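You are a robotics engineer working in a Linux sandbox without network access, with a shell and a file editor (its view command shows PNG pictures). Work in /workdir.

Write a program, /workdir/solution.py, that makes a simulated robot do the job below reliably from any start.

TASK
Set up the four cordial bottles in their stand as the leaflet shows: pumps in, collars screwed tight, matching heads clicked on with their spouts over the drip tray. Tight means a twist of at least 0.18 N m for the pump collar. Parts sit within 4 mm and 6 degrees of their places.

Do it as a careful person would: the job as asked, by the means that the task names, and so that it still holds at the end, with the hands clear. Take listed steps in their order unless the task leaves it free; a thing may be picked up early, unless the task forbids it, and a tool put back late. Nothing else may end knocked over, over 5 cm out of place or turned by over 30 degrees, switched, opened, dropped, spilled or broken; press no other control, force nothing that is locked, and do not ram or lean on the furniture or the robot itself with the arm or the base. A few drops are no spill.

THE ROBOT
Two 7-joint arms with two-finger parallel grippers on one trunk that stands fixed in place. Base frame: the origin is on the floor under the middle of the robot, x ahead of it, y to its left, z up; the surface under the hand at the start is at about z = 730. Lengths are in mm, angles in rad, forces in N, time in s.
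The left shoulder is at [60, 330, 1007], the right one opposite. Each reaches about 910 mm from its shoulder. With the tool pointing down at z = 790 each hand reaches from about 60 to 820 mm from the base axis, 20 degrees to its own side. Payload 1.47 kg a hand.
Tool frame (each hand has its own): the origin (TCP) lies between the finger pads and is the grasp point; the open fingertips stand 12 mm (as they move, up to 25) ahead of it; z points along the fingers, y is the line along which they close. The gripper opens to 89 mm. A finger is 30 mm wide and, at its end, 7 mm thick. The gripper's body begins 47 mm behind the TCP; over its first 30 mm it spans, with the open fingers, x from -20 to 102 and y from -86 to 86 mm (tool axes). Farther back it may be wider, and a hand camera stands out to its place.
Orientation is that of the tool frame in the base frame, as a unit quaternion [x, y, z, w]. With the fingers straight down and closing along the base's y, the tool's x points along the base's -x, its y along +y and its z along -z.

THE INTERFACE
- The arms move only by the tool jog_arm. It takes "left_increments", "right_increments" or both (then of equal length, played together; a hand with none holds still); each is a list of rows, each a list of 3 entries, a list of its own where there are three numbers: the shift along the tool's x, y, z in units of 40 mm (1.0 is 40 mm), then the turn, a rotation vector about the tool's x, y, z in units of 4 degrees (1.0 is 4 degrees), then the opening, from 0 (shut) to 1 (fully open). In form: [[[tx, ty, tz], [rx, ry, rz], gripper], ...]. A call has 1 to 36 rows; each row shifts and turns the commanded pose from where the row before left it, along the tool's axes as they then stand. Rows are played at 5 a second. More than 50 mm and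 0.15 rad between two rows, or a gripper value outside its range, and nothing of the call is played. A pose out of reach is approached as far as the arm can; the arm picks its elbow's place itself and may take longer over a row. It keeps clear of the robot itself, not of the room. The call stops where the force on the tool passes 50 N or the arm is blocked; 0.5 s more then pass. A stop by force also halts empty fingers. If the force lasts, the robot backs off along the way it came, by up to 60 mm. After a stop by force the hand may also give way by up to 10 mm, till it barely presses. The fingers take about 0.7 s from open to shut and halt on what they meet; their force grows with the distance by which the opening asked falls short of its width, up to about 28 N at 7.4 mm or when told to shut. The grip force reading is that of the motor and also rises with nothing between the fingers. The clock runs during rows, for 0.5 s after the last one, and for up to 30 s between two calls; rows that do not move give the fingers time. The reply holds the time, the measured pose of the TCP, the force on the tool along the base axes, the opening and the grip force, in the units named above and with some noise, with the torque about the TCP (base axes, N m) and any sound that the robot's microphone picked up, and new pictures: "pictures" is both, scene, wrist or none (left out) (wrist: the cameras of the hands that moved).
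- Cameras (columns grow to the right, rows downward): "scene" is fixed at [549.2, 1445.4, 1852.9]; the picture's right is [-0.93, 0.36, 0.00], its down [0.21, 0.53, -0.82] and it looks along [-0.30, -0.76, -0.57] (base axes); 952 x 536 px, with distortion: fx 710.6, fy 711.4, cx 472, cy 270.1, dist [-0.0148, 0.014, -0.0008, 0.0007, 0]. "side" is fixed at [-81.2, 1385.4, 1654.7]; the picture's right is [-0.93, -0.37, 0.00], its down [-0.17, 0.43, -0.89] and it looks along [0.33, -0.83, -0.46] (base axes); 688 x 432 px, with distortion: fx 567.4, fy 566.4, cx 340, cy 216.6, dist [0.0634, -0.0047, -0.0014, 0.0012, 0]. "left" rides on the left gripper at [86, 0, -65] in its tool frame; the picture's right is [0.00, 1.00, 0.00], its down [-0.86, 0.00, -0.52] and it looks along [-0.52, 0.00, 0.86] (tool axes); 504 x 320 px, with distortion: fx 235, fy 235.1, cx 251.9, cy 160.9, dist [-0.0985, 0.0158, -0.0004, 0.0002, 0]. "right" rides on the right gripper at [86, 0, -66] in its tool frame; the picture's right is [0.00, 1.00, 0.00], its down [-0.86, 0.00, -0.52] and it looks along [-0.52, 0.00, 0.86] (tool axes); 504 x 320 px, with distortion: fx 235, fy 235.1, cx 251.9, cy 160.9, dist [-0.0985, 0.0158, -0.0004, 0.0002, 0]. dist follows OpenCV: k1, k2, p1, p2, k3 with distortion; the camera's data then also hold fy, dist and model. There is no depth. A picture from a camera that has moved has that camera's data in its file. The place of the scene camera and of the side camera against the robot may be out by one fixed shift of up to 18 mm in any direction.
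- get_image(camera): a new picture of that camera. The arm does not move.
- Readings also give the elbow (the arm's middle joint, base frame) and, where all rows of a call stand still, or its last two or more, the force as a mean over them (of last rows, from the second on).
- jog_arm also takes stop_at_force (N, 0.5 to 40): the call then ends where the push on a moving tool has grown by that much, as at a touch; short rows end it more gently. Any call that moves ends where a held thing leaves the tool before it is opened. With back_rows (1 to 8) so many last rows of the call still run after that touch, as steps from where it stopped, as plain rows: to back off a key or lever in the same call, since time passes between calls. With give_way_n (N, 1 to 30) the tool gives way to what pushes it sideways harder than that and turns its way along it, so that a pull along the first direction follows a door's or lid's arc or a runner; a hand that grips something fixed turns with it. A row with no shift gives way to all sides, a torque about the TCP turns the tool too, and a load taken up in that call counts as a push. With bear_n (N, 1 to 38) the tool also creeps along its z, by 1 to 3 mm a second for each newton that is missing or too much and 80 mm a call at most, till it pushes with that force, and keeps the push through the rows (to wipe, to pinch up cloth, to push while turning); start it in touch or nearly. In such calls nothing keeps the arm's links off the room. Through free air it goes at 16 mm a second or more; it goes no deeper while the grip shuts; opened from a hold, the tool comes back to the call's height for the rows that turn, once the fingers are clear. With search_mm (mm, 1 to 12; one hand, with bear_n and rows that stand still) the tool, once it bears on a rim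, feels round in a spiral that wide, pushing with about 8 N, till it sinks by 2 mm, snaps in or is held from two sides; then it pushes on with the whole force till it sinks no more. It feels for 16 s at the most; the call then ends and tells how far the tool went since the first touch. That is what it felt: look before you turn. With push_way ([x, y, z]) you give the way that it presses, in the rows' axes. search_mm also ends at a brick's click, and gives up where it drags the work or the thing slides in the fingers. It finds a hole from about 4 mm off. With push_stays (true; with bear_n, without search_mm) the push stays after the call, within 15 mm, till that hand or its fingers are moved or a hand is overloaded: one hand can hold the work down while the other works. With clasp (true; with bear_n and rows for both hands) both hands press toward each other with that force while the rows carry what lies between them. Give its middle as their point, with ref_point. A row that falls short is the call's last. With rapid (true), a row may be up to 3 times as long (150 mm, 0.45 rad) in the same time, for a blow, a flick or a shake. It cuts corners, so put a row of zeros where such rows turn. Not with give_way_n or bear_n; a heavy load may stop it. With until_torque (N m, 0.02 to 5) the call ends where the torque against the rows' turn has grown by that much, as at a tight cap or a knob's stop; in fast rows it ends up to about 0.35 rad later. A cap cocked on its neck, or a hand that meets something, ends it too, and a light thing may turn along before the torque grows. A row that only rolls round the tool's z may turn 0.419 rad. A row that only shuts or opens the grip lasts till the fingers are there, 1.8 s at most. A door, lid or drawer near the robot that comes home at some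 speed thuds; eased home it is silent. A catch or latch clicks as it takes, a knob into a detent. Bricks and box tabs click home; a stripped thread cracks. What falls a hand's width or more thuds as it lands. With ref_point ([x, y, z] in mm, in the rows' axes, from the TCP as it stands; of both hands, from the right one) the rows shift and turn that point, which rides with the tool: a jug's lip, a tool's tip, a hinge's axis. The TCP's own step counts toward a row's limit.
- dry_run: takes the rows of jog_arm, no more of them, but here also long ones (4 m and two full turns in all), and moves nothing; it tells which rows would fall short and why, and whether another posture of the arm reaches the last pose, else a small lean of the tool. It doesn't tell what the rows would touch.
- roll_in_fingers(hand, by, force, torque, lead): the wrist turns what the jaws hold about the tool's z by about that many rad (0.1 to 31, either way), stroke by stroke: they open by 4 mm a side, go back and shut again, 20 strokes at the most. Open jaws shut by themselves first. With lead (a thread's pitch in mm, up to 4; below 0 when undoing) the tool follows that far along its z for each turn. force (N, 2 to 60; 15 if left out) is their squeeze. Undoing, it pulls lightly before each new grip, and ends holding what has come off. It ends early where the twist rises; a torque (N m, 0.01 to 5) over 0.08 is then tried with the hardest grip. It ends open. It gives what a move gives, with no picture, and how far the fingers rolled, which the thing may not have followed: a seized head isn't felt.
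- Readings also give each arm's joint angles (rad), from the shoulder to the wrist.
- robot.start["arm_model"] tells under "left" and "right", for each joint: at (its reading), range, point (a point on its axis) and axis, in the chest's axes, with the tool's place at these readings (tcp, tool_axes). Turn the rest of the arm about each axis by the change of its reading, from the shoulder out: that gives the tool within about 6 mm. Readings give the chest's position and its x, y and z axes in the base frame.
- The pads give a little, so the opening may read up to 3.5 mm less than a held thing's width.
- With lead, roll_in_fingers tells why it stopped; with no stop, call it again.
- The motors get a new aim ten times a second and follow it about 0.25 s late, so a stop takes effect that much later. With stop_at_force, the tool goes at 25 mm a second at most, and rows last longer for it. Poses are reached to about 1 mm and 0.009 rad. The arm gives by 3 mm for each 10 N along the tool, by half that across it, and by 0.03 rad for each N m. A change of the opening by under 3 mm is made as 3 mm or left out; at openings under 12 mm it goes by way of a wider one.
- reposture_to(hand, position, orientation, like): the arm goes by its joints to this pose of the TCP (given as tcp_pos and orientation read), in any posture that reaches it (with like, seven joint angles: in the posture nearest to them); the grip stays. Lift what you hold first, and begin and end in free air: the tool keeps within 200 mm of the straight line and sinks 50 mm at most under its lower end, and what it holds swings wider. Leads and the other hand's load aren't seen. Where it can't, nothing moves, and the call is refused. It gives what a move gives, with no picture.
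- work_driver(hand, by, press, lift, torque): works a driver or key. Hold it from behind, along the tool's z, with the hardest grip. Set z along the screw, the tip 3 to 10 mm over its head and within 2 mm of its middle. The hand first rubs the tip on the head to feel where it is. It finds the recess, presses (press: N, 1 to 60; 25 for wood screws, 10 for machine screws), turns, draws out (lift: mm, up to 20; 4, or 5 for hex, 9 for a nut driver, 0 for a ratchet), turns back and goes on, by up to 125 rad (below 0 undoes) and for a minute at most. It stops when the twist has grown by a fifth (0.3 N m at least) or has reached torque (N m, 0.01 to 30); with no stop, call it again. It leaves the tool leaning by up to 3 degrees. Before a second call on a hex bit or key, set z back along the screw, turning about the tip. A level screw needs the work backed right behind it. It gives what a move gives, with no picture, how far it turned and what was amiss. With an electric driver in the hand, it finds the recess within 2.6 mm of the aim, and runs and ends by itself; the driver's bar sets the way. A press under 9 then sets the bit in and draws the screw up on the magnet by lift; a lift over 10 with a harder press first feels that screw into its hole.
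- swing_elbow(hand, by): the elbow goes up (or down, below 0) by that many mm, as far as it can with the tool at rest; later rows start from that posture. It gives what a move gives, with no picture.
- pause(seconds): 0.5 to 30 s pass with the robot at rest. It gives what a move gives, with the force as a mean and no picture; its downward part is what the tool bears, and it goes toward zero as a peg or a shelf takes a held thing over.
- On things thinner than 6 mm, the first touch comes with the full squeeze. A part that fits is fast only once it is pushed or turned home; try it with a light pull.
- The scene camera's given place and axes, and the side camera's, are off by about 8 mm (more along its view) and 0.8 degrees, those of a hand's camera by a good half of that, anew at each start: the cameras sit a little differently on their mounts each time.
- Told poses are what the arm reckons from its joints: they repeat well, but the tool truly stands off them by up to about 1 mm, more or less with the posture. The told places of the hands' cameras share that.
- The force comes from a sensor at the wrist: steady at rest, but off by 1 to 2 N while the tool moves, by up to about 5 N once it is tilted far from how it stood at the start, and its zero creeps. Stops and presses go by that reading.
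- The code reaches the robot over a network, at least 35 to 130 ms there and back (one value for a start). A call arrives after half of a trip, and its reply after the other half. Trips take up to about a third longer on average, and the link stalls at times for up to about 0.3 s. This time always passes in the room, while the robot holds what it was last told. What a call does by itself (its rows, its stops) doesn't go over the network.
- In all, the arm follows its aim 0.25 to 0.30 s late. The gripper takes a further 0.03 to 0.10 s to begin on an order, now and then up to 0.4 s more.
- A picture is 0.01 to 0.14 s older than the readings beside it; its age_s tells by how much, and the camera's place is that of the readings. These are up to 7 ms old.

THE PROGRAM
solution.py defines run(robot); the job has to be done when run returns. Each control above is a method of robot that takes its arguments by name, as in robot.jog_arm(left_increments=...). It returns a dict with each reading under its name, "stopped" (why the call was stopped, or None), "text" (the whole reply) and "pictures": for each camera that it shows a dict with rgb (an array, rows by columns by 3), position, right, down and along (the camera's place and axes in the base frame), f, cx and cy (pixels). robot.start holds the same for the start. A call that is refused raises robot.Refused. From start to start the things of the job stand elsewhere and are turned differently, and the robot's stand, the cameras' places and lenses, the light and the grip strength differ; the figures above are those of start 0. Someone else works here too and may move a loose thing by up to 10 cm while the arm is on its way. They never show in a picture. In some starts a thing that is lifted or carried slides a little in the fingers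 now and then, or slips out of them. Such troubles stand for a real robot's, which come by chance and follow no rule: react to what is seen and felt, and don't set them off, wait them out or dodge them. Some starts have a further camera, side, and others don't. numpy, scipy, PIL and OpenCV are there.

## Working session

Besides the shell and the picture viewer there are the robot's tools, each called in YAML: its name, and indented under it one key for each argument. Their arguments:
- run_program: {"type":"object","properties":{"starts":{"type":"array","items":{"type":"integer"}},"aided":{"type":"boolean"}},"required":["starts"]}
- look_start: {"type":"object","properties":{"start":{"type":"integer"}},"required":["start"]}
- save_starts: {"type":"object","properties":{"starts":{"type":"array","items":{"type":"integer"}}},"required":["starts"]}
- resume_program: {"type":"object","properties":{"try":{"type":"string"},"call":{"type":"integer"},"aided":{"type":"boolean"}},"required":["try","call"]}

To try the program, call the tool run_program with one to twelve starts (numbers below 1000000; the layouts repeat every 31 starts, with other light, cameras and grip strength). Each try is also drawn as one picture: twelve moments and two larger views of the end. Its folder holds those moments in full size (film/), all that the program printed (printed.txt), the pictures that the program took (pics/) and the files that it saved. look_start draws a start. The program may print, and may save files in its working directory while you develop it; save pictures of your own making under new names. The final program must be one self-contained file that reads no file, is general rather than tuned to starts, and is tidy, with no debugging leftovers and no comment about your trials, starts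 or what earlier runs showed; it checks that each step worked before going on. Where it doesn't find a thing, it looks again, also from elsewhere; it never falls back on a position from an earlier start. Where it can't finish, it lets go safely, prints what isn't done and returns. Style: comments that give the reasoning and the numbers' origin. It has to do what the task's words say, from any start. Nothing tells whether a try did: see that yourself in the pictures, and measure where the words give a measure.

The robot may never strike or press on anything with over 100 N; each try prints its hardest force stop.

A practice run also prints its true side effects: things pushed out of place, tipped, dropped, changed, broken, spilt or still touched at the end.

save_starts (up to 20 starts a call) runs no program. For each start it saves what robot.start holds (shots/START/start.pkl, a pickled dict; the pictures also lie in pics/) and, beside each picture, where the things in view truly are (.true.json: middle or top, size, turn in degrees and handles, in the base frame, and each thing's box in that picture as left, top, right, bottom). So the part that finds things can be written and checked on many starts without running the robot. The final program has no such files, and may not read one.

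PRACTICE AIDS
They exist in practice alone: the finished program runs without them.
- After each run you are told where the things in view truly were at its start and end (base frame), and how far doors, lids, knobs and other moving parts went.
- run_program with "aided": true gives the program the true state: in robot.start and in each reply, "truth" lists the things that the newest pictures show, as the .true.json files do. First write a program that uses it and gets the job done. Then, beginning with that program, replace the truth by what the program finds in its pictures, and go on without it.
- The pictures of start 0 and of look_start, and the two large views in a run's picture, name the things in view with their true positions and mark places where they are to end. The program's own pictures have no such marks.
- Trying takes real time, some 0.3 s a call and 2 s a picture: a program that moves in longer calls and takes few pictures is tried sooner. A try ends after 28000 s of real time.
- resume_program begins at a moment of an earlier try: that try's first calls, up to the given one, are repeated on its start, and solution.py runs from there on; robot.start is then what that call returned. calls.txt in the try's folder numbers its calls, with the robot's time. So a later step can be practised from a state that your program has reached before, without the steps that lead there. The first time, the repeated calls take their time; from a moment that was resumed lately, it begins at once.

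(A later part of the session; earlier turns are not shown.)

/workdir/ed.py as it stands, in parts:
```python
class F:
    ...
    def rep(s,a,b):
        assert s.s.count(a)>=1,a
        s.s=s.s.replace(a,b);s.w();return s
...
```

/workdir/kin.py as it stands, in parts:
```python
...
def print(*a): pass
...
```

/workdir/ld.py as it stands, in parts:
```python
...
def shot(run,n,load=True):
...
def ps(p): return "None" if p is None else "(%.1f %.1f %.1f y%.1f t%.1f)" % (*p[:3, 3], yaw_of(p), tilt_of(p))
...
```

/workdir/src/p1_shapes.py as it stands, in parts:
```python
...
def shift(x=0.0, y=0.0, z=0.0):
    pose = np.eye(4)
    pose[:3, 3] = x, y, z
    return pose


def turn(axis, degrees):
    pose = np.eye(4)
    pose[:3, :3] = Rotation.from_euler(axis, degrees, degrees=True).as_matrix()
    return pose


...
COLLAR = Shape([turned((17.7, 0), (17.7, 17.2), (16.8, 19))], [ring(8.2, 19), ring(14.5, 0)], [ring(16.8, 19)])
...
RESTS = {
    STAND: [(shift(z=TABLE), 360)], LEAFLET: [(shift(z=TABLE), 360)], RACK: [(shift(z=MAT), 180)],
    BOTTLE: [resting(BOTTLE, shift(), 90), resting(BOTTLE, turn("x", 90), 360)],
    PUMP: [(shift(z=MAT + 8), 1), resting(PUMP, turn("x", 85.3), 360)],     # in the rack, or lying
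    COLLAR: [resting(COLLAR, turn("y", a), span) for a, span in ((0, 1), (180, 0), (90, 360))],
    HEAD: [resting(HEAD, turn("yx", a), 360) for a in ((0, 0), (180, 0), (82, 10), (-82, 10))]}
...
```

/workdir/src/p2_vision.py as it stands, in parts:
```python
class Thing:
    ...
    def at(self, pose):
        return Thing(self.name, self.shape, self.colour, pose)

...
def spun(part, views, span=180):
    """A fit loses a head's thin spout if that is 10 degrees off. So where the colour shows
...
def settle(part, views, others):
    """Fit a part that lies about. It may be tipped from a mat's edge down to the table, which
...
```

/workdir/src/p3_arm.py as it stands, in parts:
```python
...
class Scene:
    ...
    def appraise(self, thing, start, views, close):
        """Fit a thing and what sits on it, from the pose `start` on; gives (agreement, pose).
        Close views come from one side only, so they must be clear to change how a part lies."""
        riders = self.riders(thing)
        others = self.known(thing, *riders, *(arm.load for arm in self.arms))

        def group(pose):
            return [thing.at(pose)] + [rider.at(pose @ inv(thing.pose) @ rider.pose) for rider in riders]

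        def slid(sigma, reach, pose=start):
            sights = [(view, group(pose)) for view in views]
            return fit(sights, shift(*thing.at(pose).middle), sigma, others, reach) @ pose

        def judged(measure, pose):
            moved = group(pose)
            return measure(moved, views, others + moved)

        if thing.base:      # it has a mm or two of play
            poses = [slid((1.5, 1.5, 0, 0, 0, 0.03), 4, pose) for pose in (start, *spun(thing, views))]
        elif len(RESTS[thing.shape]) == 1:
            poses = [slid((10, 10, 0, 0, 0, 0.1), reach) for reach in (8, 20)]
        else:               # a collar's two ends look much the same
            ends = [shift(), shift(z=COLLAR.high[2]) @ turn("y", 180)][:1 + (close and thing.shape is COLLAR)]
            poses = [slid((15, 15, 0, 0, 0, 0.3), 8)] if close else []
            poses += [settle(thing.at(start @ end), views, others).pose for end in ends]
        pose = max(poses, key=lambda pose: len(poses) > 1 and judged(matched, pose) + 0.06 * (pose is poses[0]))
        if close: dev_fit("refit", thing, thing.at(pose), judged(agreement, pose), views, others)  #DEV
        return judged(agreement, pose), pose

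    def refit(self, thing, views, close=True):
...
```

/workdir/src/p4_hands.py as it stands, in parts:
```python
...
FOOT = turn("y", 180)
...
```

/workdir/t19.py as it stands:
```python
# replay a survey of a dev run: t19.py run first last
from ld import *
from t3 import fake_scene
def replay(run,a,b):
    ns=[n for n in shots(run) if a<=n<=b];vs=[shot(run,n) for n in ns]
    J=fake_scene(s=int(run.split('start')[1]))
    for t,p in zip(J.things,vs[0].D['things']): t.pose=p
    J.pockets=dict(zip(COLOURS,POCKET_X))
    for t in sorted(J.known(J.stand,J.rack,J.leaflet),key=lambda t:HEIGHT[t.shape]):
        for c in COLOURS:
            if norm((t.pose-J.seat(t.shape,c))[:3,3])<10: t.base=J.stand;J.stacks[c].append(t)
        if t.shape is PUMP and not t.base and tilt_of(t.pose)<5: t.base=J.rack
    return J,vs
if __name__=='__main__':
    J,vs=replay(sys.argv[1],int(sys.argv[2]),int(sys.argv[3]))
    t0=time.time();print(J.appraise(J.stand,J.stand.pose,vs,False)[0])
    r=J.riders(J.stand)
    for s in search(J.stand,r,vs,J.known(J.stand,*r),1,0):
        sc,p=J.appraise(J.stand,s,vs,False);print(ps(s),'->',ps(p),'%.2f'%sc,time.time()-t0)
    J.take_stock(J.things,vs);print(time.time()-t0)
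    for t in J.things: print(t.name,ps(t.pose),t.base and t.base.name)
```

```bash
cd /workdir && cat src/p5_job.py; cat src/dev.py
```

```text
# ---------------------------------------------------------------- the job

HEIGHT = {BOTTLE: 0, PUMP: 20, COLLAR: 128, HEAD: 171.5}    # of each foot, over the bottle's
ENTERED = {BOTTLE: 20, PUMP: 20, COLLAR: 6, HEAD: 8}        # caught on a rim, a part stands higher than that
TURNS, PITCH, THREAD = 4 * np.pi, 3, 6      # a collar's travel: two turns of 3 mm
TIGHT = 0.25        # N m: the 0.18 asked for, with a margin of twice the sensor's noise
SQUARE = 4          # degrees: the 6 allowed, less what the pictures may be off by
ROUNDS = 25         # how often the job is taken up again before it is given up


class Job(Hands):
    def __init__(self, robot):
        super().__init__(robot)
        self.pockets = {}                                   # colour: x along the stand
        self.order = []                                     # the colours, as they are taken in each step
        self.home = {}                                      # where the stand and the rack stood at first
        self.stacks = {colour: [] for colour in COLOURS}    # the parts fitted so far
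        self.turned = collections.Counter()                 # rad, for each colour's collar
        self.tight, self.clicked = set(), set()             # colours

    def read_labels(self, views):
        """Each pocket has its cordial's colour on a label above the tray. Where the labels
        show too poorly to say otherwise, the leaflet's order holds."""
        votes = 0.1 * np.eye(4)
        for view, (number, x) in itertools.product(views, enumerate(POCKET_X)):
            points = apply(self.stand.pose, np.array(
                [(x + along, -12, z) for along in range(-24, 25, 6) for z in range(32, 49, 4)]))
            if apply(inv(self.stand.pose), view.eye[None])[0, 1] < -100:
                pixels = view.project(points)[None]
                seen = sample(view.clear, pixels) * ~self.hidden(view.eye, points, self.known(self.stand))
                votes[number] += [np.mean(seen * sample(view.mask(colour), pixels)) for colour in COLOURS]
        log("labels", votes.round(2).tolist())  #DEV
        order = max(itertools.permutations(range(4)), key=lambda order: votes[range(4), order].sum())
        self.pockets = {COLOURS[colour]: x for colour, x in zip(order, POCKET_X)}

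    def seat(self, shape, colour):
        """Where a part belongs: on the axis of the two below it, and square with the stand."""
        pose = self.stand.pose @ shift(self.pockets[colour], POCKET_Y, POCKET_FLOOR)
        below = [part for part in self.stacks[colour] if HEIGHT[part.shape] < HEIGHT[shape]][-2:]
        if below:
            pose[:3, 3] = np.mean([part.pose[:3, 3] - HEIGHT[part.shape] * UP for part in below], 0)
        return raised(pose, HEIGHT[shape] + THREAD * (shape is COLLAR and colour not in self.tight))

    def next_parts(self, colour):
        """The parts that could go into this pocket next."""
        parts = ([self.bottles[colour]], self.pumps, self.collars, [self.heads[colour]], [])
        return [part for part in parts[len(self.stacks[colour])] if part.base is not self.stand]

    def sight(self, colour, views):
        """Correct the poses of the stand and of what is in this pocket from close views. The
        parts start from the middles of their pockets each time, so that no errors add up."""
        for pocket, stack in self.stacks.items():
            for part in stack:
                part.pose = shift(*(self.seat(BOTTLE, pocket) - part.pose)[:2, 3]) @ part.pose
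        self.review(self.stand, views)
        for part in self.stacks[colour][-2:]:
            self.refit(part, views)

    def adopt(self, part, colour, views, close=True):
        """Count a part as fitted if the views show it in its seat."""
        seat, top, others = self.seat(part.shape, colour), (0, 0, part.shape.high[2], 1), self.known(part)
        guesses = [fitted(part.at(pose), views, shift(*(pose @ top)[:3]), (2, 2, 0.3, 0.01, 0.01, 0.05), others)
                   for pose in (seat, part.pose, *spun(part.at(seat), views)) if pose is not None]
        seen = max(guesses, key=lambda guess: matched(guess, views, others) + 0.04 * (guess is guesses[0]))
        dev_fit("confirm", part.at(seat), seen, agreement(seen, views, others), views, others)  #DEV
        if agreement(seen, views, others) < (THERE if close else SEEN) or norm((seen.pose - seat) @ top) > 6:
            return False
        part.pose = shift(*(seen.pose @ top)[:2], seat[2, 3]) @ turn("z", yaw_of(seen.pose))
        part.base = self.stand
        self.stacks[colour].append(part)
        return True

    def take_stock(self, things, views):
        """Also look into the stand: a part may have fallen out of its seat, or into it."""
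        super().take_stock(things, views)
        for colour in self.pockets:
            for part in self.stacks[colour][-1:]:
                fast = colour in {COLLAR: self.tight, HEAD: self.clicked}.get(part.shape, ())
                if not self.refit(part, views) and not fast:
                    part.pose = part.base = None
                    self.find(self.stacks[colour].pop(), views)
            for part in self.next_parts(colour):
                near = part.pose is None or norm((part.pose - self.seat(part.shape, colour))[:3, 3]) < 25
                if near and not self.holder(part) and self.adopt(part, colour, views, close=False):
                    break

    def draw_stand_near(self):
        """Screwing needs an upright hand, which reaches 685 from its shoulder at the collars' height.
        A stand too far off is drawn nearer, by less than the 50 mm and 30 degrees allowed."""
        shoulders = np.array([arm.pivots[0, :2] for arm in self.arms])
        pockets = np.array([(x, POCKET_Y, 0) for x in POCKET_X])

        def beyond(pose):
            return norm(apply(pose, pockets)[:, None, :2] - shoulders).min(1).max() - 685

        if beyond(self.stand.pose) > 0:
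            around = self.known(self.stand, *self.riders(self.stand))
            options = [(10 * max(beyond(pose) + 8, 0) + far + abs(spin), pose)
                       for far in (20, 30, 40) for spin in range(-20, 21, 10) for way in ring(far, 0)
                       for pose in [self.home[self.stand] @ shift(*way) @ turn("z", spin)]
                       if self.gaps(apply(pose, STAND.skin)[None], around)[0] > 8]
            if options:
                self.slide(self.stand, min(options, key=lambda option: option[0])[1])

    def draw_rack_near(self, wanted):
        """A hand has to lean over the rack to get at a part behind it, which it can't far off.
        The rack's mat is then drawn 38 mm nearer. It is 280 wide and ends 260 before the rack,
        near the table's edge, so parts on the table there are moved first."""
        home = self.home[self.rack] @ turn("z", 180 * (self.home[self.rack][0, 1] < 0))
        goal = shift(*(raised(home, -38, home[:3, 1]) - self.rack.pose)[:2, 3]) @ self.rack.pose
        if norm((goal - self.rack.pose)[:2, 3]) < 10 or (abs(inv(home) @ wanted.pose)[:2, 3] > (200, 80)).any():
            raise Mishap(f"no hand can get at the {wanted.name}")
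        for part in self.known(self.stand, self.rack, self.leaflet):
            local = apply(inv(home) @ part.pose, part.shape.skin)
            if part.lowest < MAT - 3 and ((abs(local[:, 0]) < 145) & (local[:, 1] < -230) & (local[:, 2] < 6)).any():
                spots = list(self.spots)
                self.pick(part, None)
                self.spots = spots
                self.set_down(self.holder(part), None)
        self.spots = [spot for spot in self.spots if abs(apply(inv(home), spot[None])[0, 0]) > 170]
        self.slide(self.rack, goal)
        if self.rack.pose is None or norm((goal - self.rack.pose)[:2, 3]) > 10:
            raise Mishap("the rack could not be drawn nearer")

    def install(self, part, colour):
        """Fetch a part, set it into its seat, and see that it stays there."""
        stance = self.fetch(part, self.seat(part.shape, colour))
        arm, stack, depth = stance.arm, self.stacks[colour], DEPTH[part.shape]
        spin = inv(self.seat(part.shape, colour)) @ stance.tool @ arm.hold
        self.clicked.discard(colour)
        self.turned[colour] = 0

        def tool(height):
            return raised(self.seat(part.shape, colour) @ spin @ inv(arm.hold), height)

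        def entered():
            return arm.pose[2, 3] < tool(ENTERED[part.shape])[2, 3]

        self.park(self.other_arm(arm))
        mouth = self.seat(part.shape, colour)[:3, 3] + (depth - 20 * (len(stack) > 1)) * UP
        for attempt in range(3):
            # The part hides its seat at the last, so the first look is from the side.
            views = [self.look_at(arm, mouth, stance.tool, [self.stand] + stack, attempt > 0)]
            self.sight(colour, views)
            self.travel(arm, tool(depth + 25))
            for _ in range(3):
                arm.jog(tool(depth + 14))
                views.append(self.view(arm))
                self.sight(colour, views)
                if norm((arm.pose - tool(depth + 14))[:3, 3]) < 3:
                    break
            arm.jog(tool(depth + 4), stop_at_force=TOUCH)
            weight = arm.read("force")
            arm.jog(tool(-6), stop_at_force=TOUCH)
            log("  down: left %.1f" % (arm.pose - tool(0))[2, 3], "lateral", (arm.pose - tool(0))[:2, 3].round(1))  #DEV
            if part.shape is HEAD:
                if self.click(arm, tool(0), weight, entered()):
                    self.clicked.add(colour)
                    break
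                self.view(arm)      # the head may have slid up in the fingers
            elif not entered():
                arm.jog(tool(-6), stop_at_force=TOUCH)      # it may only have rubbed
                if attempt and not entered():
                    arm.jog(arm.pose, bear_n=8, search_mm=5, push_way=(-arm.pose[2, :3]).tolist())
            if entered():
                break
            arm.jog(raised(arm.pose, (tool(depth + 25) - arm.pose)[2, 3]))
        else:
            self.set_down(arm, self.seat(part.shape, colour))       # for a fresh hold
            raise Mishap(f"the {part.name} does not go into its seat")
        self.ease_off(arm, weight)
        self.let_go(arm)
        if not self.adopt(part, colour, [self.view(arm)]):
            raise Mishap(f"the {part.name} did not stay in its seat")

    def click(self, arm, seated, weight, on_stem):
        """Press a head down its stem till it snaps, which takes up to some 35 N; the first
        4 mm go with under half of that. The arm bends aside by 0.1 mm for each N, so each
        step also steers it back over the stem."""
        first = arm.pose[2, 3]
        for _ in range(40):
            reply = arm.jog(shift(*0.6 * (seated - arm.pose)[:2, 3], -1.5) @ arm.pose)
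            snapped = "snap" in reply["text"] or "click" in reply["text"]
            push, height = norm(arm.read("force") - weight), arm.pose[2, 3]
            on_stem |= height < first - 1.5
            if snapped or reply["stopped"] or push > (43 if on_stem else 19) or height < seated[2, 3] - 5:
                break
        self.ease_off(arm, weight)
        return snapped

    @staticmethod
    def ease_off(arm, weight):
        """Take the push off before letting go, or the hand would spring down."""
        pressed = arm.pose
        for _ in range(5):
            push = (arm.read("force") - weight)[2]
            if push < 4:
                break
            arm.jog(shift(*(pressed - arm.pose)[:2, 3], min(push / 2.5, 5)) @ arm.pose)

    def stand_over(self, colour, grasps):
        """Bring an open hand 14 mm short of its hold on the top part in a pocket, looking
        twice on the way. Gives the arm and the tool's pose for that hold."""
        part = self.stacks[colour][-1]
        stances = [self.stance(arm, grasp, part, part.pose, 38) for arm in self.arms for grasp in grasps]
        stance = cheapest(s._replace(cost=s.cost + s.grasp.cost + norm((s.tool - s.arm.pose)[:3, 3]) / 50)
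                          for s in stances if s.arm)
        if not stance.arm:
            raise Mishap(f"no hand can stand over the {colour} bottle")
        arm, on_part, views = stance.arm, inv(part.pose) @ stance.tool, []
        self.park(self.other_arm(arm))
        arm.grasp = stance.grasp
        arm.grip(stance.grasp.width + GAPE)
        self.travel(arm, raised(stance.tool, 38))
        for height in (26, 14):
            views.append(self.view(arm))
            self.sight(colour, views)
            if arm.jog(raised(part.pose @ on_part, height), stop_at_force=TOUCH)["stopped"]:
                raise Mishap(f"the fingers met something over the {colour} bottle")
        return arm, part.pose @ on_part

    def tighten(self, colour):
        """The collar runs free for two turns and then comes tight within 0.1 rad. At 0.35 N m or
        so the whole stand would turn, so the last of the way is gone slowly and with a push
        that holds the stand down. A collar that binds early is cocked, and is turned back."""
        collar = self.stacks[colour][2]
        arm, tool = self.stand_over(colour, grasps(COLLAR)[:1])
        sunk = THREAD * min(self.turned[colour] / TURNS, 1)
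        if arm.jog(raised(tool, -sunk), stop_at_force=TOUCH)["stopped"]:
            raise Mishap("the fingers met something on their way to a collar")

        def twist(by, pace, torque):
            start = arm.pose
            stopped = arm.jog(start @ from_step([0, 0, PITCH * by / (2 * np.pi), 0, 0, by]), pace,
                              until_torque=torque)["stopped"]
            self.turned[colour] += to_step(inv(start) @ arm.pose)[5]
            return "torque" in (stopped or "")

        if (free := TURNS - 0.8 - self.turned[colour]) > 1:
            self.turned[colour] += arm.call("roll_in_fingers", hand=arm.side, by=free, force=20,
                                            torque=0.07, lead=PITCH)["fingers rolled"]
        for _ in range(8):
            joints = arm.read("joint angles")
            joints[6] = 0       # the wrist turns back to its middle
            arm.jog(arm.pose @ turn("z", yaw_of(inv(arm.pose) @ arm.forward(joints[None])[0][0])))
            arm.grip(0)
            if twist(1.4, 0.04, 0.08):
                if self.turned[colour] < TURNS - 3:
                    arm.call("roll_in_fingers", hand=arm.side, by=-1 - self.turned.pop(colour), force=28, lead=-PITCH)
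                    break
                weight = arm.read("force")
                arm.jog(raised(arm.pose, -3))
                if twist(0.25, 0.01, TIGHT):
                    collar.pose = raised(collar.pose, -THREAD)
                    self.tight.add(colour)
                self.ease_off(arm, weight)
                break
            arm.grip(arm.grasp.width + GAPE)
        self.let_go(arm)
        if colour not in self.tight:
            raise Mishap(f"the {colour} bottle's collar did not come tight")
        self.sight(colour, [self.view(arm)])

    def press_home(self, colour):
        """For a head that slides in the grip before it clicks: press it with the shut fingertips."""
        arm, tool = self.stand_over(colour, grasps(HEAD)[:2])
        seated = shift(*self.seat(HEAD, colour)[:3, 3] - tool[:3, 3]) @ raised(tool, HEAD.high[2] + tip_of(0))
        arm.jog(raised(seated, 18))
        arm.grip(0)
        weight = arm.read("force")
        arm.jog(seated, stop_at_force=TOUCH)
        # A head that stays down on its stem under the full push has clicked unheard.
        if self.click(arm, seated, weight, True) or arm.pose[2, 3] < seated[2, 3] + 4:
            self.clicked.add(colour)
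        arm.jog(raised(seated, 40))
        if colour not in self.clicked:
            raise Mishap(f"the {colour} head does not click")

    def askew(self, colour):
        """By how many degrees a head's spout is off being square to the tray."""
        return wrap(yaw_of(self.heads[colour].pose) - yaw_of(self.stand.pose))

    def aim_spout(self, colour):
        head = self.heads[colour]
        arm, tool = self.stand_over(colour, grasps(HEAD)[:12])
        if arm.jog(tool, stop_at_force=TOUCH)["stopped"]:
            raise Mishap(f"the fingers met something on their way to the {head.name}")
        arm.grip(0)
        arm.jog(head.pose @ turn("z", -self.askew(colour)) @ inv(head.pose) @ arm.pose, 0.04, until_torque=0.12)
        head.pose = head.pose @ turn("z", yaw_of(arm.pose @ inv(tool)))
        self.let_go(arm)
        self.sight(colour, [self.view(arm)])
        if abs(self.askew(colour)) > SQUARE:
            raise Mishap(f"the {head.name}'s spout does not stay square to the tray")

    def put(self, colour):
        """Fit the next part; of parts that are all alike, the one in hand or the easiest."""
        parts = self.next_parts(colour)
        loose = [part for part in parts if self.holder(part)] or [part for part in parts if part.pose is not None]
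        if not loose:
            raise Mishap(f"no {parts[0].name} is to be seen")
        best, cost = loose[0], np.inf
        for arm in self.arms:
            if arm.load not in (None, best):
                self.set_down(arm, None, [arm.load.lay])
        if not self.holder(best):
            for part in loose:
                plan = self.plan(part, part.pose, self.seat(part.shape, colour), limit=cost)
                if plan.arm:
                    best, cost = part, plan.cost
            if cost == np.inf:
                return self.draw_rack_near(best)
        return self.install(best, colour)

    def steps_left(self):
        """What is still to do, in the leaflet's order: the way to do it, the colour, and what is amiss."""
        for level, kind in enumerate(("bottle", "pump", "collar", "head")):
            for colour in self.order or COLOURS:
                fitted_in = len(self.stacks[colour]) > level
                if not fitted_in:
                    yield self.put, colour, f"the {kind} is not in place"
                if kind == "collar" and colour not in self.tight:
                    yield self.tighten, colour, "the collar is not tight"
                if kind == "head" and colour not in self.clicked:
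                    yield self.press_home, colour, "the head is not clicked on"
                if kind == "head" and fitted_in and abs(self.askew(colour)) > SQUARE:
                    yield self.aim_spout, colour, "the spout is askew"

    def look_round(self):
        for arm in self.arms:
            if not arm.load and arm.opening == 0 and arm.width > EMPTY:     # stopped with a hand on the work
                self.let_go(arm)
        views = self.survey()
        if self.stand.pose is None or self.rack.pose is None:
            raise Mishap("the stand or the pump rack is not to be seen")
        for thing in (self.stand, self.rack):       # further off than it is ever drawn, someone has moved it
            if thing not in self.home or norm((thing.pose - self.home[thing])[:2, 3]) > 48:
                self.home[thing] = thing.pose
        if not self.pockets:
            self.read_labels(views)
            # The pockets farthest from the small parts come first, while there is most choice.
            self.order = sorted(COLOURS, key=lambda c: -norm(self.seat(BOTTLE, c)[:3, 3] - self.arms[1].pivots[0]))
        if any(self.steps_left()) and not any(arm.load for arm in self.arms):
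            self.draw_stand_near()

    def work(self):
        """Each round begins with a look at everything. The job is done when that shows
        nothing left to do; the hands are then high up and clear."""
        for _ in range(ROUNDS):
            colour = None
            try:
                self.look_round()
                if not any(self.steps_left()):
                    return
                while any(self.steps_left()):
                    step, colour, _ = next(self.steps_left())
                    step(colour)
            except Mishap as mishap:
                print(f"Looking round again: {mishap}.")
                log("MISHAP", mishap)  #DEV
                if colour and not any(arm.load for arm in self.arms):   # the others may clear the way
                    self.order.remove(colour)
                    self.order.append(colour)

    def leave(self):
        """Set down what is still held, take the hands clear and tell what is not done."""
        for arm in self.arms:
            try:
                if arm.load:
                    self.set_down(arm, None, [arm.load.lay])
                self.park(arm)
            except Mishap as mishap:
                print(f"The {arm.side} hand stays where it is: {mishap}.")
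        for _, colour, fault in self.steps_left():
            print(f"Not done at the {colour} bottle: {fault}.")


def run(robot):
    job = Job(robot)
    try:
        job.work()
    finally:
        job.leave()


# ================= DEV ONLY
import pickle, time, traceback
ROUNDS = 6
_LOG = open("log.txt", "w"); _S = {"n": 0, "pic": 0, "t": 0.0, "truth": None, "job": None}
np.set_printoptions(suppress=True, linewidth=200, legacy="1.25")
def log(*a):
    print("[%d %.0fs]" % (_S["n"], _S["t"]), *a, file=_LOG, flush=True)
def ps(p):
    return "None" if p is None else "(%.1f %.1f %.1f y%.1f t%.1f)" % (*p[:3, 3], yaw_of(p), tilt_of(p))
def st(p):
    s = to_step(p); return "[%.1f %.1f %.1f | %.1f %.1f %.1f]" % (*s[:3], *np.degrees(s[3:]))
def terr(thing):
    names = {STAND: "bottle stand", BOTTLE: "cordial bottle", PUMP: "pump", COLLAR: "pump collar", HEAD: "pump head"}
    T = [t for t in _S["truth"] or [] if t["name"] == names.get(thing.shape)]
    if not T: return ""
    c = apply(thing.pose, np.array([(0, -22.5 * (thing.shape is HEAD), thing.shape.high[2] / 2)]))[0]
    t = min(T, key=lambda t: norm(c - t["centre"]))
    return "ERR %s tilt %d" % ((c - t["centre"]).round(1), t["tilt"]) if norm(c - t["centre"]) < 40 else "ERR far"
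def overlay(v, t, others, size=300):
    pts = outline(t, v, others)[0]
    px = v.project(pts if len(pts) > 5 else apply(t.pose, t.shape.points)); lo, hi = px.min(0), px.max(0)
    s = min(max(hi - lo) * 1.15 + 24, 600); c0 = (lo + hi) / 2 - s / 2; k = size / s
    im = cv2.warpAffine(np.clip(v.rgb[:, :, ::-1], 0, 1) ** 0.75, np.array([[k, 0, -k * c0[0]], [0, k, -k * c0[1]]]), (size, size), flags=cv2.INTER_CUBIC)
    im = np.uint8(np.clip(im, 0, 1) * 255)
    for q in (v.project(pts) - c0) * k:
        cv2.circle(im, tuple(np.int32(np.clip(q, -1e4, 1e4) * 16).tolist()), 8, (255, 0, 255), -1, cv2.LINE_AA, 4)
    return im
def dev_fit(tag, part, g, scores, views, others):
    _S["pic"] += 1
    log("  %s#%d %s" % (tag, _S["pic"], part.name), ps(g.pose), "d", (g.middle - part.middle).round(1), "agr", np.round(scores, 2), terr(g))
    cv2.imwrite("o%03d.jpg" % _S["pic"], overlay(views[-1], g, others))
def dev_hold(arm, view, part, best, others):
    _S["pic"] += 1
    log("  hold#%d %s" % (_S["pic"], part.name), "change", st(inv(part.pose @ arm.grasp.frame) @ best.pose @ arm.grasp.frame),
        "vs nominal", st(inv(arm.pose @ inv(arm.grasp.pose) @ arm.grasp.frame) @ best.pose @ arm.grasp.frame), "agr %.2f" % agreement(best, [view], others), terr(best))
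    cv2.imwrite("o%03d.jpg" % _S["pic"], overlay(view, best, others))
_call = Arm.call
def _dcall(self, control, **k):
    r = _call(self, control, **k); _S["n"] += 1; _S["t"] = r["time"]
    if r.get("truth"): _S["truth"] = r["truth"]
    if r.get("pictures"):
        P = dict(r["pictures"][self.side]); P["rgb"] = cv2.imencode(".png", np.asarray(P["rgb"], np.uint8))[1]; J = _S["job"]
        pickle.dump(dict(P=P, side=self.side, pose=self.pose, w=self.width, mount=self.mount, gain=self.gain, truth=r.get("truth"),
                         things=[t.pose for t in J.things], load=J.things.index(self.load) if self.load else None,
                         grasp=tuple(self.grasp) if self.grasp else None), open("s%04d.pkl" % _S["n"], "wb"))
    ex = [l for l in r["text"].split("\n") if not l.startswith(("left_", "right_", "chest", "time", "head pan", "truth", "left joints", "right joints"))]
    opts = {a: b for a, b in k.items() if a in ("stop_at_force", "bear_n", "search_mm", "by")}
    print("[%d %.0fs]      ." % (_S["n"], _S["t"]), self.side[0], control[:4], opts or "", ps(self.pose @ DOWN), "w", self.width, "F", self.read("force"), "T", self.read("ft_torque"), " | ".join(ex)[:260], file=_LOG, flush=True)
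    return r
Arm.call = _dcall
def _wrap(cls, name, before=None, after=None):
    f = getattr(cls, name)
    def g(self, *a, **k):
        if before: log(name.upper(), before(self, *a, **k))
        r = f(self, *a, **k)
        if after: after(self, r, *a)
        return r
    setattr(cls, name, g)
def _stance(s):
    return "none" if not s.arm else "%s cost %.1f grasp %.1f foot %d tool %s way %s" % (s.arm.side, s.cost, s.grasp.cost, s.grasp.by_foot, ps(s.tool @ DOWN), s.way.round(2))
def _stock(self, views):
    for t in self.things:
        log("   stock", t.name, ps(t.pose), "" if t.pose is None else "agr %.2f %s" % (agreement(t, views, self.known(t)), terr(t)))
_wrap(Scene, "survey", None, _stock)
_wrap(Hands, "take", lambda s, p, stance, r: p.name + " " + _stance(stance))
_wrap(Hands, "fetch", None, lambda s, r, *a: log("PLACE", _stance(r)))
for _n in ("set_down", "hand_over", "slide"): _wrap(Hands, _n, lambda *a: "")
_wrap(Job, "install", lambda s, p, c: "%s -> %s cpu %.0f" % (p.name, c, time.process_time()))
_wrap(Job, "tighten", lambda s, c: c)
_init = Job.__init__
def _dinit(self, robot):
    _S["job"] = self; _init(self, robot)
Job.__init__ = _dinit
_run = run
def run(robot):
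    try:
        _run(robot)
    except Exception:
        log(traceback.format_exc()); print(traceback.format_exc()[-400:])
    log("END cpu %.0f" % time.process_time())
```

```bash
cd /workdir && cat t22.py; echo ------; cat t17.py; echo ------; cat ld.py; echo -----; cat t3.py; ls; ls runs 2>/dev/null | tail -30
```

```text
from t19 import *
ims=[]
for run,a in [('019_start122',467),('019_start122',465),('019_start96',453),('019_start96',462)]:
    v=shot(run,a);vs=[v];t=[t for t in v.T if t.name=='teal head'][0];o=[x for x in v.T if x is not t and x.pose is not None]
    T=[x for x in v.true if x.shape is HEAD][0]
    for nm,g in (('true',fitted(T,vs,shift(*T.middle),(15,15,0,0,0,.3),o,2)),('slid',fitted(T,vs,shift(*T.middle),(15,15,0,0,0,.3),o)),('settle',settle(T,vs,o))):
        print(run,a,nm,(g.middle-T.middle).round(1),'%.0f'%tilt_of(g.pose),'%.2f %.2f'%(matched(g,vs,o),matched(g,vs,o,True)))
        ims.append(draw(v,[g],crop=T,size=300,others=o))
    v.rgb=np.dstack([v.mask('teal')]*3);ims.append(draw(v,[T],crop=T,size=300,others=o))
mont(ims,'v/a.png',4)
------
# replay close refits offline with the current code: t17.py name runs...
from t3 import *
import re
name=sys.argv[1];OUT=[]
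def dev_fit(tag,t,g,sc,views,others): OUT.append((g,sc))
import ld;ld.dev_fit=dev_fit
rng=np.random.default_rng(0)
for d in sum([sorted(glob.glob('runs/'+a)) for a in sys.argv[2:]],[]):
    run=d.split('/')[-1];J=fake_scene();A=[];N=[];last=None
    for l in open(d+'/log.txt'):
        m=re.match(r'\[(\d+) \d+s\]\s+refit#\d+ (?:\w+ )?%s \(([-\d.]+) ([-\d.]+) ([-\d.]+)'%name,l)
        if not m or float(m[4])>742: continue
        p=np.array([float(m[i]) for i in (2,3,4)]);v=shot(run,int(m[1]))
        for t,x in zip(J.things,v.T): t.pose=x.pose;t.base=None
        for a in J.arms: a.load=None
        if v.D['load'] is not None: J.arms[0].load=J.things[v.D['load']]
        for t in J.things[3:]:
            if t.pose is None or t is J.arms[0].load: continue
            if (abs((inv(J.stand.pose)@t.pose)[:2,3])<(140,60)).all(): t.base=J.stand
            elif t.shape is PUMP: t.base=J.rack
            if t.base is J.stand:
                q=inv(J.stand.pose)@t.pose;q[:2,3]=min(POCKET_X,key=lambda x:abs(x-q[0,3])),POCKET_Y;t.pose=J.stand.pose@q
        t=min([t for t in J.known() if t.name.endswith(name)],key=lambda t:norm(t.pose[:3,3]-p))
        tr=min([x for x in v.D['truth'] if x['name'].endswith(name)],key=lambda x:norm(x['centre']-t.middle))
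        if t.colour=='yellow': continue
        home=t.pose
        if name=='stand': J.move(t,t.pose@shift(*rng.normal(0,3,2))@turn('z',rng.normal(0,2)))
        J.refit(t,[v]);g,sc=OUT[-1];c=apply(g.pose,np.array([(0,-22.5*(t.shape is HEAD),t.shape.high[2]/2)]))[0];e=c-tr['centre']
        A.append((norm(e[:2]),sc))
        if norm(e[:2])>2.5 or sc<.25 or abs(tilt_of(g.pose)-tr['tilt'])>5: print('  ',run,m[1],e.round(1),'%.2f'%sc,ps(g.pose),tr['yaw'],tr['tilt'])
        if len(A)%3==0:
            a=rng.uniform(0,7);r=rng.uniform(40,100);J.move(t,shift(r*np.cos(a),r*np.sin(a))@home);J.refit(t,[v]);g,sc=OUT[-1]
            if norm((g.pose-home)[:2,3])>8: N.append(sc)
    if A: A=np.array(A);print(run,len(A),'err',np.percentile(A[:,0],[50,100]).round(1),'agr',np.percentile(A[:,1],[0,50]).round(2),'neg',np.sort(N)[-3:].round(2),flush=True)
------
# offline access to dev-run shots
import os;os.environ["OMP_NUM_THREADS"]=os.environ["OPENBLAS_NUM_THREADS"]="1"
import pickle,glob,time,sys
exec(open('/workdir/dv.py').read().replace('p[12]*','p[1-9]*'))
np.set_printoptions(suppress=True, linewidth=200, legacy="1.25")
def log(*a): print(*a)
def dev_fit(*a): pass
def dev_hold(*a): pass
def blank():
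    return [Thing("stand", STAND, "brown"), Thing("pump rack", RACK, "edge"),Thing("leaflet", LEAFLET, "white")]+[Thing(c+" bottle",BOTTLE,c) for c in COLS]+[Thing("pump",PUMP,"white") for c in COLS]+[Thing(c+" head",HEAD,c) for c in COLS]+[Thing("collar",COLLAR,"black") for c in COLS]
def shot(run,n,load=True):
    d=glob.glob(f'/workdir/runs/{run}')[0];D=pickle.load(open(f'{d}/s{n:04d}.pkl','rb'))
    if D['mount'] is None:
        for f in sorted(glob.glob(d+'/s0*.pkl')):
            E=pickle.load(open(f,'rb'))
            if E['side']==D['side'] and E['mount'] is not None: D['mount'],D['gain']=E['mount'],E['gain'];break
    P=D['P'];P['rgb']=cv2.imdecode(P['rgb'],1);T=blank()
    for t,p in zip(T,D['things']): t.pose=p
    hand=Thing('hand',hand_shape(round(D['w'])),None,D['pose'])
    v=View(P,D['pose']@D['mount'],[hand]+([T[D['load']]] if load and D['load'] is not None else []),D['gain'])
    v.D=D;v.T=T;v.true=true_things(D['truth']) if D['truth'] else [];v.n=n;v.hand=hand
    return v
def shots(run): return [int(f[-8:-4]) for f in sorted(glob.glob(glob.glob(f'/workdir/runs/{run}')[0]+'/s[0-9]*.pkl'))]
def ps(p): return "None" if p is None else "(%.1f %.1f %.1f y%.1f t%.1f)" % (*p[:3, 3], yaw_of(p), tilt_of(p))
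if __name__=='__main__':
    # ld.py run k [t|b|n] n n n
    ims=[]
    for n in sys.argv[4:]:
        v=shot(sys.argv[1],int(n));ims.append(draw(v,{'t':v.true,'b':[t for t in v.T if t.pose is not None],'n':[]}[sys.argv[3]],float(sys.argv[2])))
    mont(ims,'/workdir/v/a.png',2 if len(ims)<5 else 3,1,sys.argv[4:])
-----
# offline survey test
from ld import *
import types
M=pickle.load(open('mounts.pkl','rb'))
def fake_scene(cls=Job,s=0):
    st=pickle.load(open(f'shots/{s%31}/start.pkl','rb'));return cls(types.SimpleNamespace(start=st,Refused=ValueError))
if __name__=='__main__':
  for s in map(int,sys.argv[1:]):
    t0=time.time();vs,T=survey(s);J=fake_scene(s=s)
    for a,c in zip(J.arms,'LR'): a.mount=M[s,c]
    J.park=lambda a:0;J.tour=lambda a:[v for v in vs if v.name[0]==a.side[0].upper()]
    J.survey();row=''
    for t in J.things:
        tr=[x for x in T if x.shape is t.shape and x.colour==t.colour]
        if t.pose is None: row+=' MISSING '+t.name;continue
        row+=' %s%d'%(t.name.split()[-1][0],100*agreement(t,vs,J.known(t)))
        if tr:
            x=min(tr,key=lambda x:norm(t.middle-x.middle));e=t.middle-x.middle
            if x.tilt or tilt_of(t.pose)>1: row+='/t%d:%d'%(tilt_of(t.pose),x.tilt)
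            if norm(e)>2.2 and not x.tilt: row+='!%s'%e.round(0)
    print(s,'%.0fs'%(time.time()-t0),row,flush=True);pickle.dump([t.pose for t in J.things],open(f'v/known{s}.pkl','wb'))
base.py
build.py
c1.py
c2.py
c3.py
c4.py
c5.py
c6.py
cal.py
cal19.pkl
clk.py
col.pkl
dims.pkl
dv.py
e1.py
ed.py
g1.py
kin.py
lay.py
ld.py
m1.py
m2.py
mis.sh
mont.py
mounts.pkl
mounts_cl.pkl
mounts_true.pkl
o1
o2
ov.py
pics
pm.py
prof
runs
shots
solution.py
src
src_bak_016
start0
summ.py
t1.py
t10.py
t11.py
t12.py
t13.py
t14.py
t15.py
t16.py
t17.py
t18.py
t19.py
t2.py
t20.py
t21.py
t22.py
t3.py
t4.py
t5.py
t6.py
t7.py
t8.py
t9.py
top.py
v
x1.py
015_start2
016_start63
016_start69
016_start70
016_start72
016_start75
016_start76
016_start79
016_start84
017_start79
018_start63
018_start69
018_start70
018_start72
018_start75
018_start76
018_start79
018_start84
019_start109
019_start111
019_start114
019_start115
019_start119
019_start121
019_start122
019_start75
019_start93
019_start96
019_start97
019_start99
```

```bash
cd /workdir && cat > /tmp/e.py <<'E'
from ed import F
F('p3').rep('''        if thing.base:      # it has a mm or two of play
            poses = [slid((1.5, 1.5, 0, 0, 0, 0.03), 4, pose) for pose in (start, *spun(thing, views))]
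        elif len(RESTS[thing.shape]) == 1:
            poses = [slid((10, 10, 0, 0, 0, 0.1), reach) for reach in (8, 20)]
        else:               # a collar's two ends look much the same
            ends = [shift(), shift(z=COLLAR.high[2]) @ turn("y", 180)][:1 + (close and thing.shape is COLLAR)]
            poses = [slid((15, 15, 0, 0, 0, 0.3), 8)] if close else []
            poses += [settle(thing.at(start @ end), views, others).pose for end in ends]
        pose = max(poses, key=lambda pose: len(poses) > 1 and judged(matched, pose) + 0.06 * (pose is poses[0]))
''','''        if thing.base:      # it has a mm or two of play
            cases = [(doubt, slid((1.5, 1.5, 0, 0, 0, 0.03), 4, pose))
                     for doubt, pose in zip((0, 0.06), (start, *spun(thing, views)))]
        elif len(RESTS[thing.shape]) == 1:
            cases = [(doubt, slid((10, 10, 0, 0, 0, 0.1), reach)) for doubt, reach in ((0, 8), (0.06, 20))]
        else:               # close up, glare can bleach out a colour; a collar's two ends look much the same
            cases = [(doubt, slid((15, 15, 0, 0, 0, 0.3), reach)) for doubt, reach in ((0, 8), (0.03, 2)) if close]
            cases.append((0.1, settle(thing.at(start), views, others).pose))
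            if close and thing.shape is COLLAR:
                cases.append((0.06, settle(thing.at(start @ shift(z=COLLAR.high[2]) @ FOOT), views, others).pose))
        _, pose = max(cases, key=lambda case: len(cases) > 1 and judged(matched, case[1]) - case[0])
''')
E
python3 /tmp/e.py 2>&1 || (cp /tmp/e.py ./_e.py && python3 _e.py); cat ed.py; time python3 t17.py head '019_*' '018_*'
```

```text
class F:
    def __init__(s,n):
        import glob;s.f=glob.glob(f'/workdir/src/{n}*')[0];s.s=open(s.f).read()
    def rep(s,a,b):
        assert s.s.count(a)>=1,a
        s.s=s.s.replace(a,b);s.w();return s
    def cut(s,a,b,new):
        i=s.s.index(a);j=s.s.index(b,i+1) if b else len(s.s)
        s.s=s.s[:i]+new+s.s[j:];s.w();return s
    def w(s): open(s.f,'w').write(s.s)
019_start109 6 err [0.9 1. ] agr [0.5  0.59] neg [0. 0.]
019_start111 6 err [0.5 0.6] agr [0.4  0.55] neg [0. 0.]
019_start114 6 err [0.4 1.1] agr [0.47 0.51] neg [0.   0.03]
019_start115 4 err [1.9 2.1] agr [0.41 0.45] neg [0.]
019_start119 4 err [1.1 1.2] agr [0.42 0.46] neg [0.01]
019_start122 8 err [0.7 1.1] agr [0.26 0.52] neg [0. 0.]
019_start75 6 err [0.9 1.8] agr [0.49 0.59] neg [0.   0.02]
019_start93 6 err [0.7 1.1] agr [0.57 0.59] neg [0. 0.]
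   019_start96 446 [0.8 1.5 0. ] 0.36 (602.2 -271.6 731.9 y156.3 t10.0) 157.0 0
   019_start96 462 [ 0.   0.2 -0.5] 0.45 (601.7 -273.3 731.7 y157.2 t9.1) 157.0 0
019_start96 11 err [0.9 1.7] agr [0.29 0.48] neg [0. 0. 0.]
019_start97 6 err [1.3 1.9] agr [0.4 0.5] neg [0. 0.]
019_start99 6 err [0.7 0.9] agr [0.38 0.52] neg [0. 0.]
018_start63 6 err [1.  1.9] agr [0.5  0.53] neg [0. 0.]
018_start72 8 err [0.6 0.8] agr [0.47 0.55] neg [0. 0.]
018_start79 6 err [1.  1.3] agr [0.45 0.58] neg [0. 0.]
real	0m7.574s
user	0m7.651s
sys	0m0.228s
```

```bash
cd /workdir && grep -E "teal head" runs/019_start96/log.txt | cut -c1-220; python3 - <<'E'
from ld import *
for n in (446,462):
    v=shot('019_start96',n);t=[t for t in v.T if t.name=='teal head'][0];print(ps(t.pose))
E
```

```text
[28 54s]    stock teal head (638.7 -275.4 736.0 y156.2 t0.0) agr 0.61 ERR [-0.2 -0.8  0.5] tilt 0
[177 332s]    stock teal head (638.7 -275.6 736.0 y156.0 t0.0) agr 0.58 ERR [-0.2 -1.   0.5] tilt 0
[392 877s]    stock teal head (600.6 -277.0 736.0 y155.7 t0.0) agr 0.59 ERR [-0.1 -1.5  0.5] tilt 0
[429 1004s] INSTALL teal head -> teal cpu 146
[431 1017s] TAKE teal head left cost 22.2 grasp 21.0 foot 0 tool (596.1 -270.6 773.9 y125.7 t45.0) way [0. 0. 1.]
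[435 1024s]   refit#181 teal head (602.8 -277.0 736.0 y160.2 t0.0) d [ 0.5  0.7 -0. ] agr 0.29 ERR [ 0.5 -0.8  0.5] tilt 0
[437 1027s]   refit#182 teal head (602.6 -273.2 731.9 y159.2 t10.0) d [-0.2  1.2 -0.5] agr 0.37 ERR [0.3 0.4 0. ] tilt 0
[440 1038s] TAKE teal head right cost 19.4 grasp 18.0 foot 0 tool (598.5 -276.0 770.4 y125.4 t24.4) way [-0.34  0.23  0.91]
[444 1043s]   refit#183 teal head (601.1 -272.7 731.9 y155.0 t10.0) d [-0.2 -0.2 -0. ] agr 0.49 ERR [0.1 0.2 0. ] tilt 0
[446 1046s]   refit#184 teal head (601.1 -276.9 736.0 y156.5 t0.0) d [-0.  -1.4  0.5] agr 0.57 ERR [ 0.1 -1.3  0.5] tilt 0
[449 1054s] TAKE teal head left cost 21.9 grasp 21.0 foot 0 tool (596.4 -270.6 773.9 y126.5 t45.0) way [0. 0. 1.]
[453 1062s]   refit#185 teal head (602.2 -277.4 736.0 y159.8 t0.0) d [-0.  -0.1 -0. ] agr 0.32 ERR [ 0.  -1.3  0.5] tilt 0
[455 1064s]   refit#186 teal head (602.0 -273.8 731.7 y158.1 t9.1) d [-0.   1.1 -1. ] agr 0.37 ERR [-0.  -0.2 -0.5] tilt 0
[458 1074s] TAKE teal head right cost 19.7 grasp 18.0 foot 0 tool (597.8 -276.0 770.3 y124.6 t24.9) way [-0.33  0.26  0.91]
[462 1079s]   refit#187 teal head (600.7 -276.5 736.0 y156.5 t0.0) d [-0.3 -0.6  1. ] agr 0.58 ERR [-0.3 -0.8  0.5] tilt 0
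[463 1080s] MISHAP no hand can get at the teal head
[492 1141s]    stock teal head (600.7 -276.8 736.0 y156.0 t0.0) agr 0.59 ERR [-0.2 -1.2  0.5] tilt 0
[616 1304s] INSTALL teal head -> teal cpu 189
[617 1321s] TAKE teal head right cost 27.4 grasp 26.5 foot 0 tool (594.4 -275.2 777.2 y166.0 t30.0) way [0. 0. 1.]
[621 1327s]   refit#232 teal head (601.3 -276.8 736.0 y156.4 t0.0) d [ 0.5 -0.   0. ] agr 0.58 ERR [ 0.3 -1.2  0.5] tilt 0
[623 1330s]   refit#233 teal head (601.3 -276.7 736.0 y156.4 t0.0) d [-0.   0.1  0. ] agr 0.61 ERR [ 0.2 -1.1  0.5] tilt 0
[627 1336s]   hold#234 teal head change [-1.4 -0.1 0.0 | 0.0 -0.0 -0.1] vs nominal [-0.7 -0.1 -1.5 | 0.0 -0.2 -0.1] agr 0.27 ERR [-4.4  3.   1.6] tilt 5
[631 1344s]   hold#235 teal head change [0.0 -0.1 0.0 | 0.0 -0.0 0.8] vs nominal [-0.6 -0.1 -1.5 | -0.0 -0.2 0.7] agr 0.36 ERR [-1.3 -5.3  1.3] tilt 5
[634 1348s]   hold#239 teal head change [-0.1 -0.1 0.0 | 0.0 -0.0 1.1] vs nominal [-0.8 -0.2 -1.5 | -0.0 -0.2 1.8] agr 0.35 ERR [-1.4 -6.3  1.1] tilt 5
[667 1379s]   hold#243 teal head change [0.5 0.1 0.0 | 0.0 -0.0 0.1] vs nominal [-0.2 -0.1 -1.5 | -0.0 -0.2 1.9] agr 0.26 ERR [-1.6 -5.6  0.4] tilt 7
[670 1382s]   confirm#244 teal head (656.3 84.7 918.4 y-96.4 t3.0) d [2.2 1.1 0.3] agr 0.25 ERR [ 0.6 -4.3 -0.7] tilt 6
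[674 1393s]   refit#247 teal head (653.2 84.7 917.5 y-96.5 t0.0) d [-2.   0.6  0. ] agr 0.27 ERR [-2.1 -3.8 -1. ] tilt 6
[676 1396s]   refit#250 teal head (653.0 84.8 917.5 y-96.4 t0.0) d [-2.3  0.6  0. ] agr 0.28 ERR [-2.4 -3.7 -1. ] tilt 6
[727 1472s]   refit#251 teal head (654.0 84.4 917.5 y-94.7 t0.0) d [ 2.2 -0.7 -0. ] agr 0.28 ERR [-1.5 -5.7  2. ] tilt 1
[727 1472s]    stock teal head (654.0 84.4 917.5 y-94.7 t0.0) agr 0.28 ERR [-1.5 -5.7  2. ] tilt 1
(601.1 -272.7 731.9 y155.0 t10.0)
(602.0 -273.8 731.7 y158.1 t9.1)
```

```bash
cd /workdir && (python3 t3.py 0 3 4 7 13 18 22 > /tmp/a.txt 2>&1 & python3 t3.py 28 26 9 14 21 10 17 > /tmp/b.txt 2>&1; wait; cat /tmp/a.txt /tmp/b.txt)
```

```text
0 41s  s58 r68 l49 b64 b66 b67 b55 p68 p66 p65 p63 h59 h61 h70 h58 c61 c60/t14:15 c51 c51/t16:15
3 39s  s50 r71 l52 b59 b58 b67 b54 p60 p61 p59 p58 h56 h66/t180:180 h66 h55 c53/t10:11 c52 c51 c48/t13:11
4 38s  s58 r69 l45 b65 b68 b69 b63 p66 p66 p63 p62 h62 h60/t17:18 h67 h52 c55 c55 c54 c52/t13:12
7 37s  s56 r73 l59 b58 b61/t10:11 b71 b63 p68 p64 p63 p62 h38 h55/t26:30 h65 h56 c57 c57 c51 c50
Traceback (most recent call last):
  File "/workdir/t3.py", line 9, in <module>
    t0=time.time();vs,T=survey(s);J=fake_scene(s=s)
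                        ~~~~~~^^^
  File "<string>", line 43, in survey
KeyError: 13
28 42s  s57 r65 l40 b49 b60 b51![ 2.  1. -0.] b59 p66 p66 p65 p63 h61 h58 h69 h59 c60/t15:14 c55 c54/t14:13 c44
26 39s  s57 r62 l38 b59 b58 b70 b60 p62 p58 p58 p58 h60 h58 h58/t180:180 h61 c58/t16:15 c50 c50 c47
9 38s  s55 r62 l42 b63 b70 b47/t89:90 b64 p64 p62 p60 p60 h61 h61 h66 h57 c58/t19:17 c57/t18:17 c56 c47
14 38s  s47 r66 l43 b64 b64 b53/t89:90 b64 p64 p63 p61 p61 h61 h60 h69 h54 c62/t14:14 c54 c53 c53
21 38s  s54 r74 l59 b45/t89:90 b60 b66 b55 p64 p58 p58 p60 h53 h58 h65 h56 c59 c57 c56 c56/t10:12
10 40s  s51 r64 l49 b49 b61 b65 b56 p59 p58 p58 p52 h51 h53 h57 h54 c46 c44/t17:15 c44 c39/t15:11
17 43s  s57 r68 l55 b65 b68 b63 b61 p61 p59 p58 p57 h63 h58 h65 h50 c59 c58 c59 c58
```

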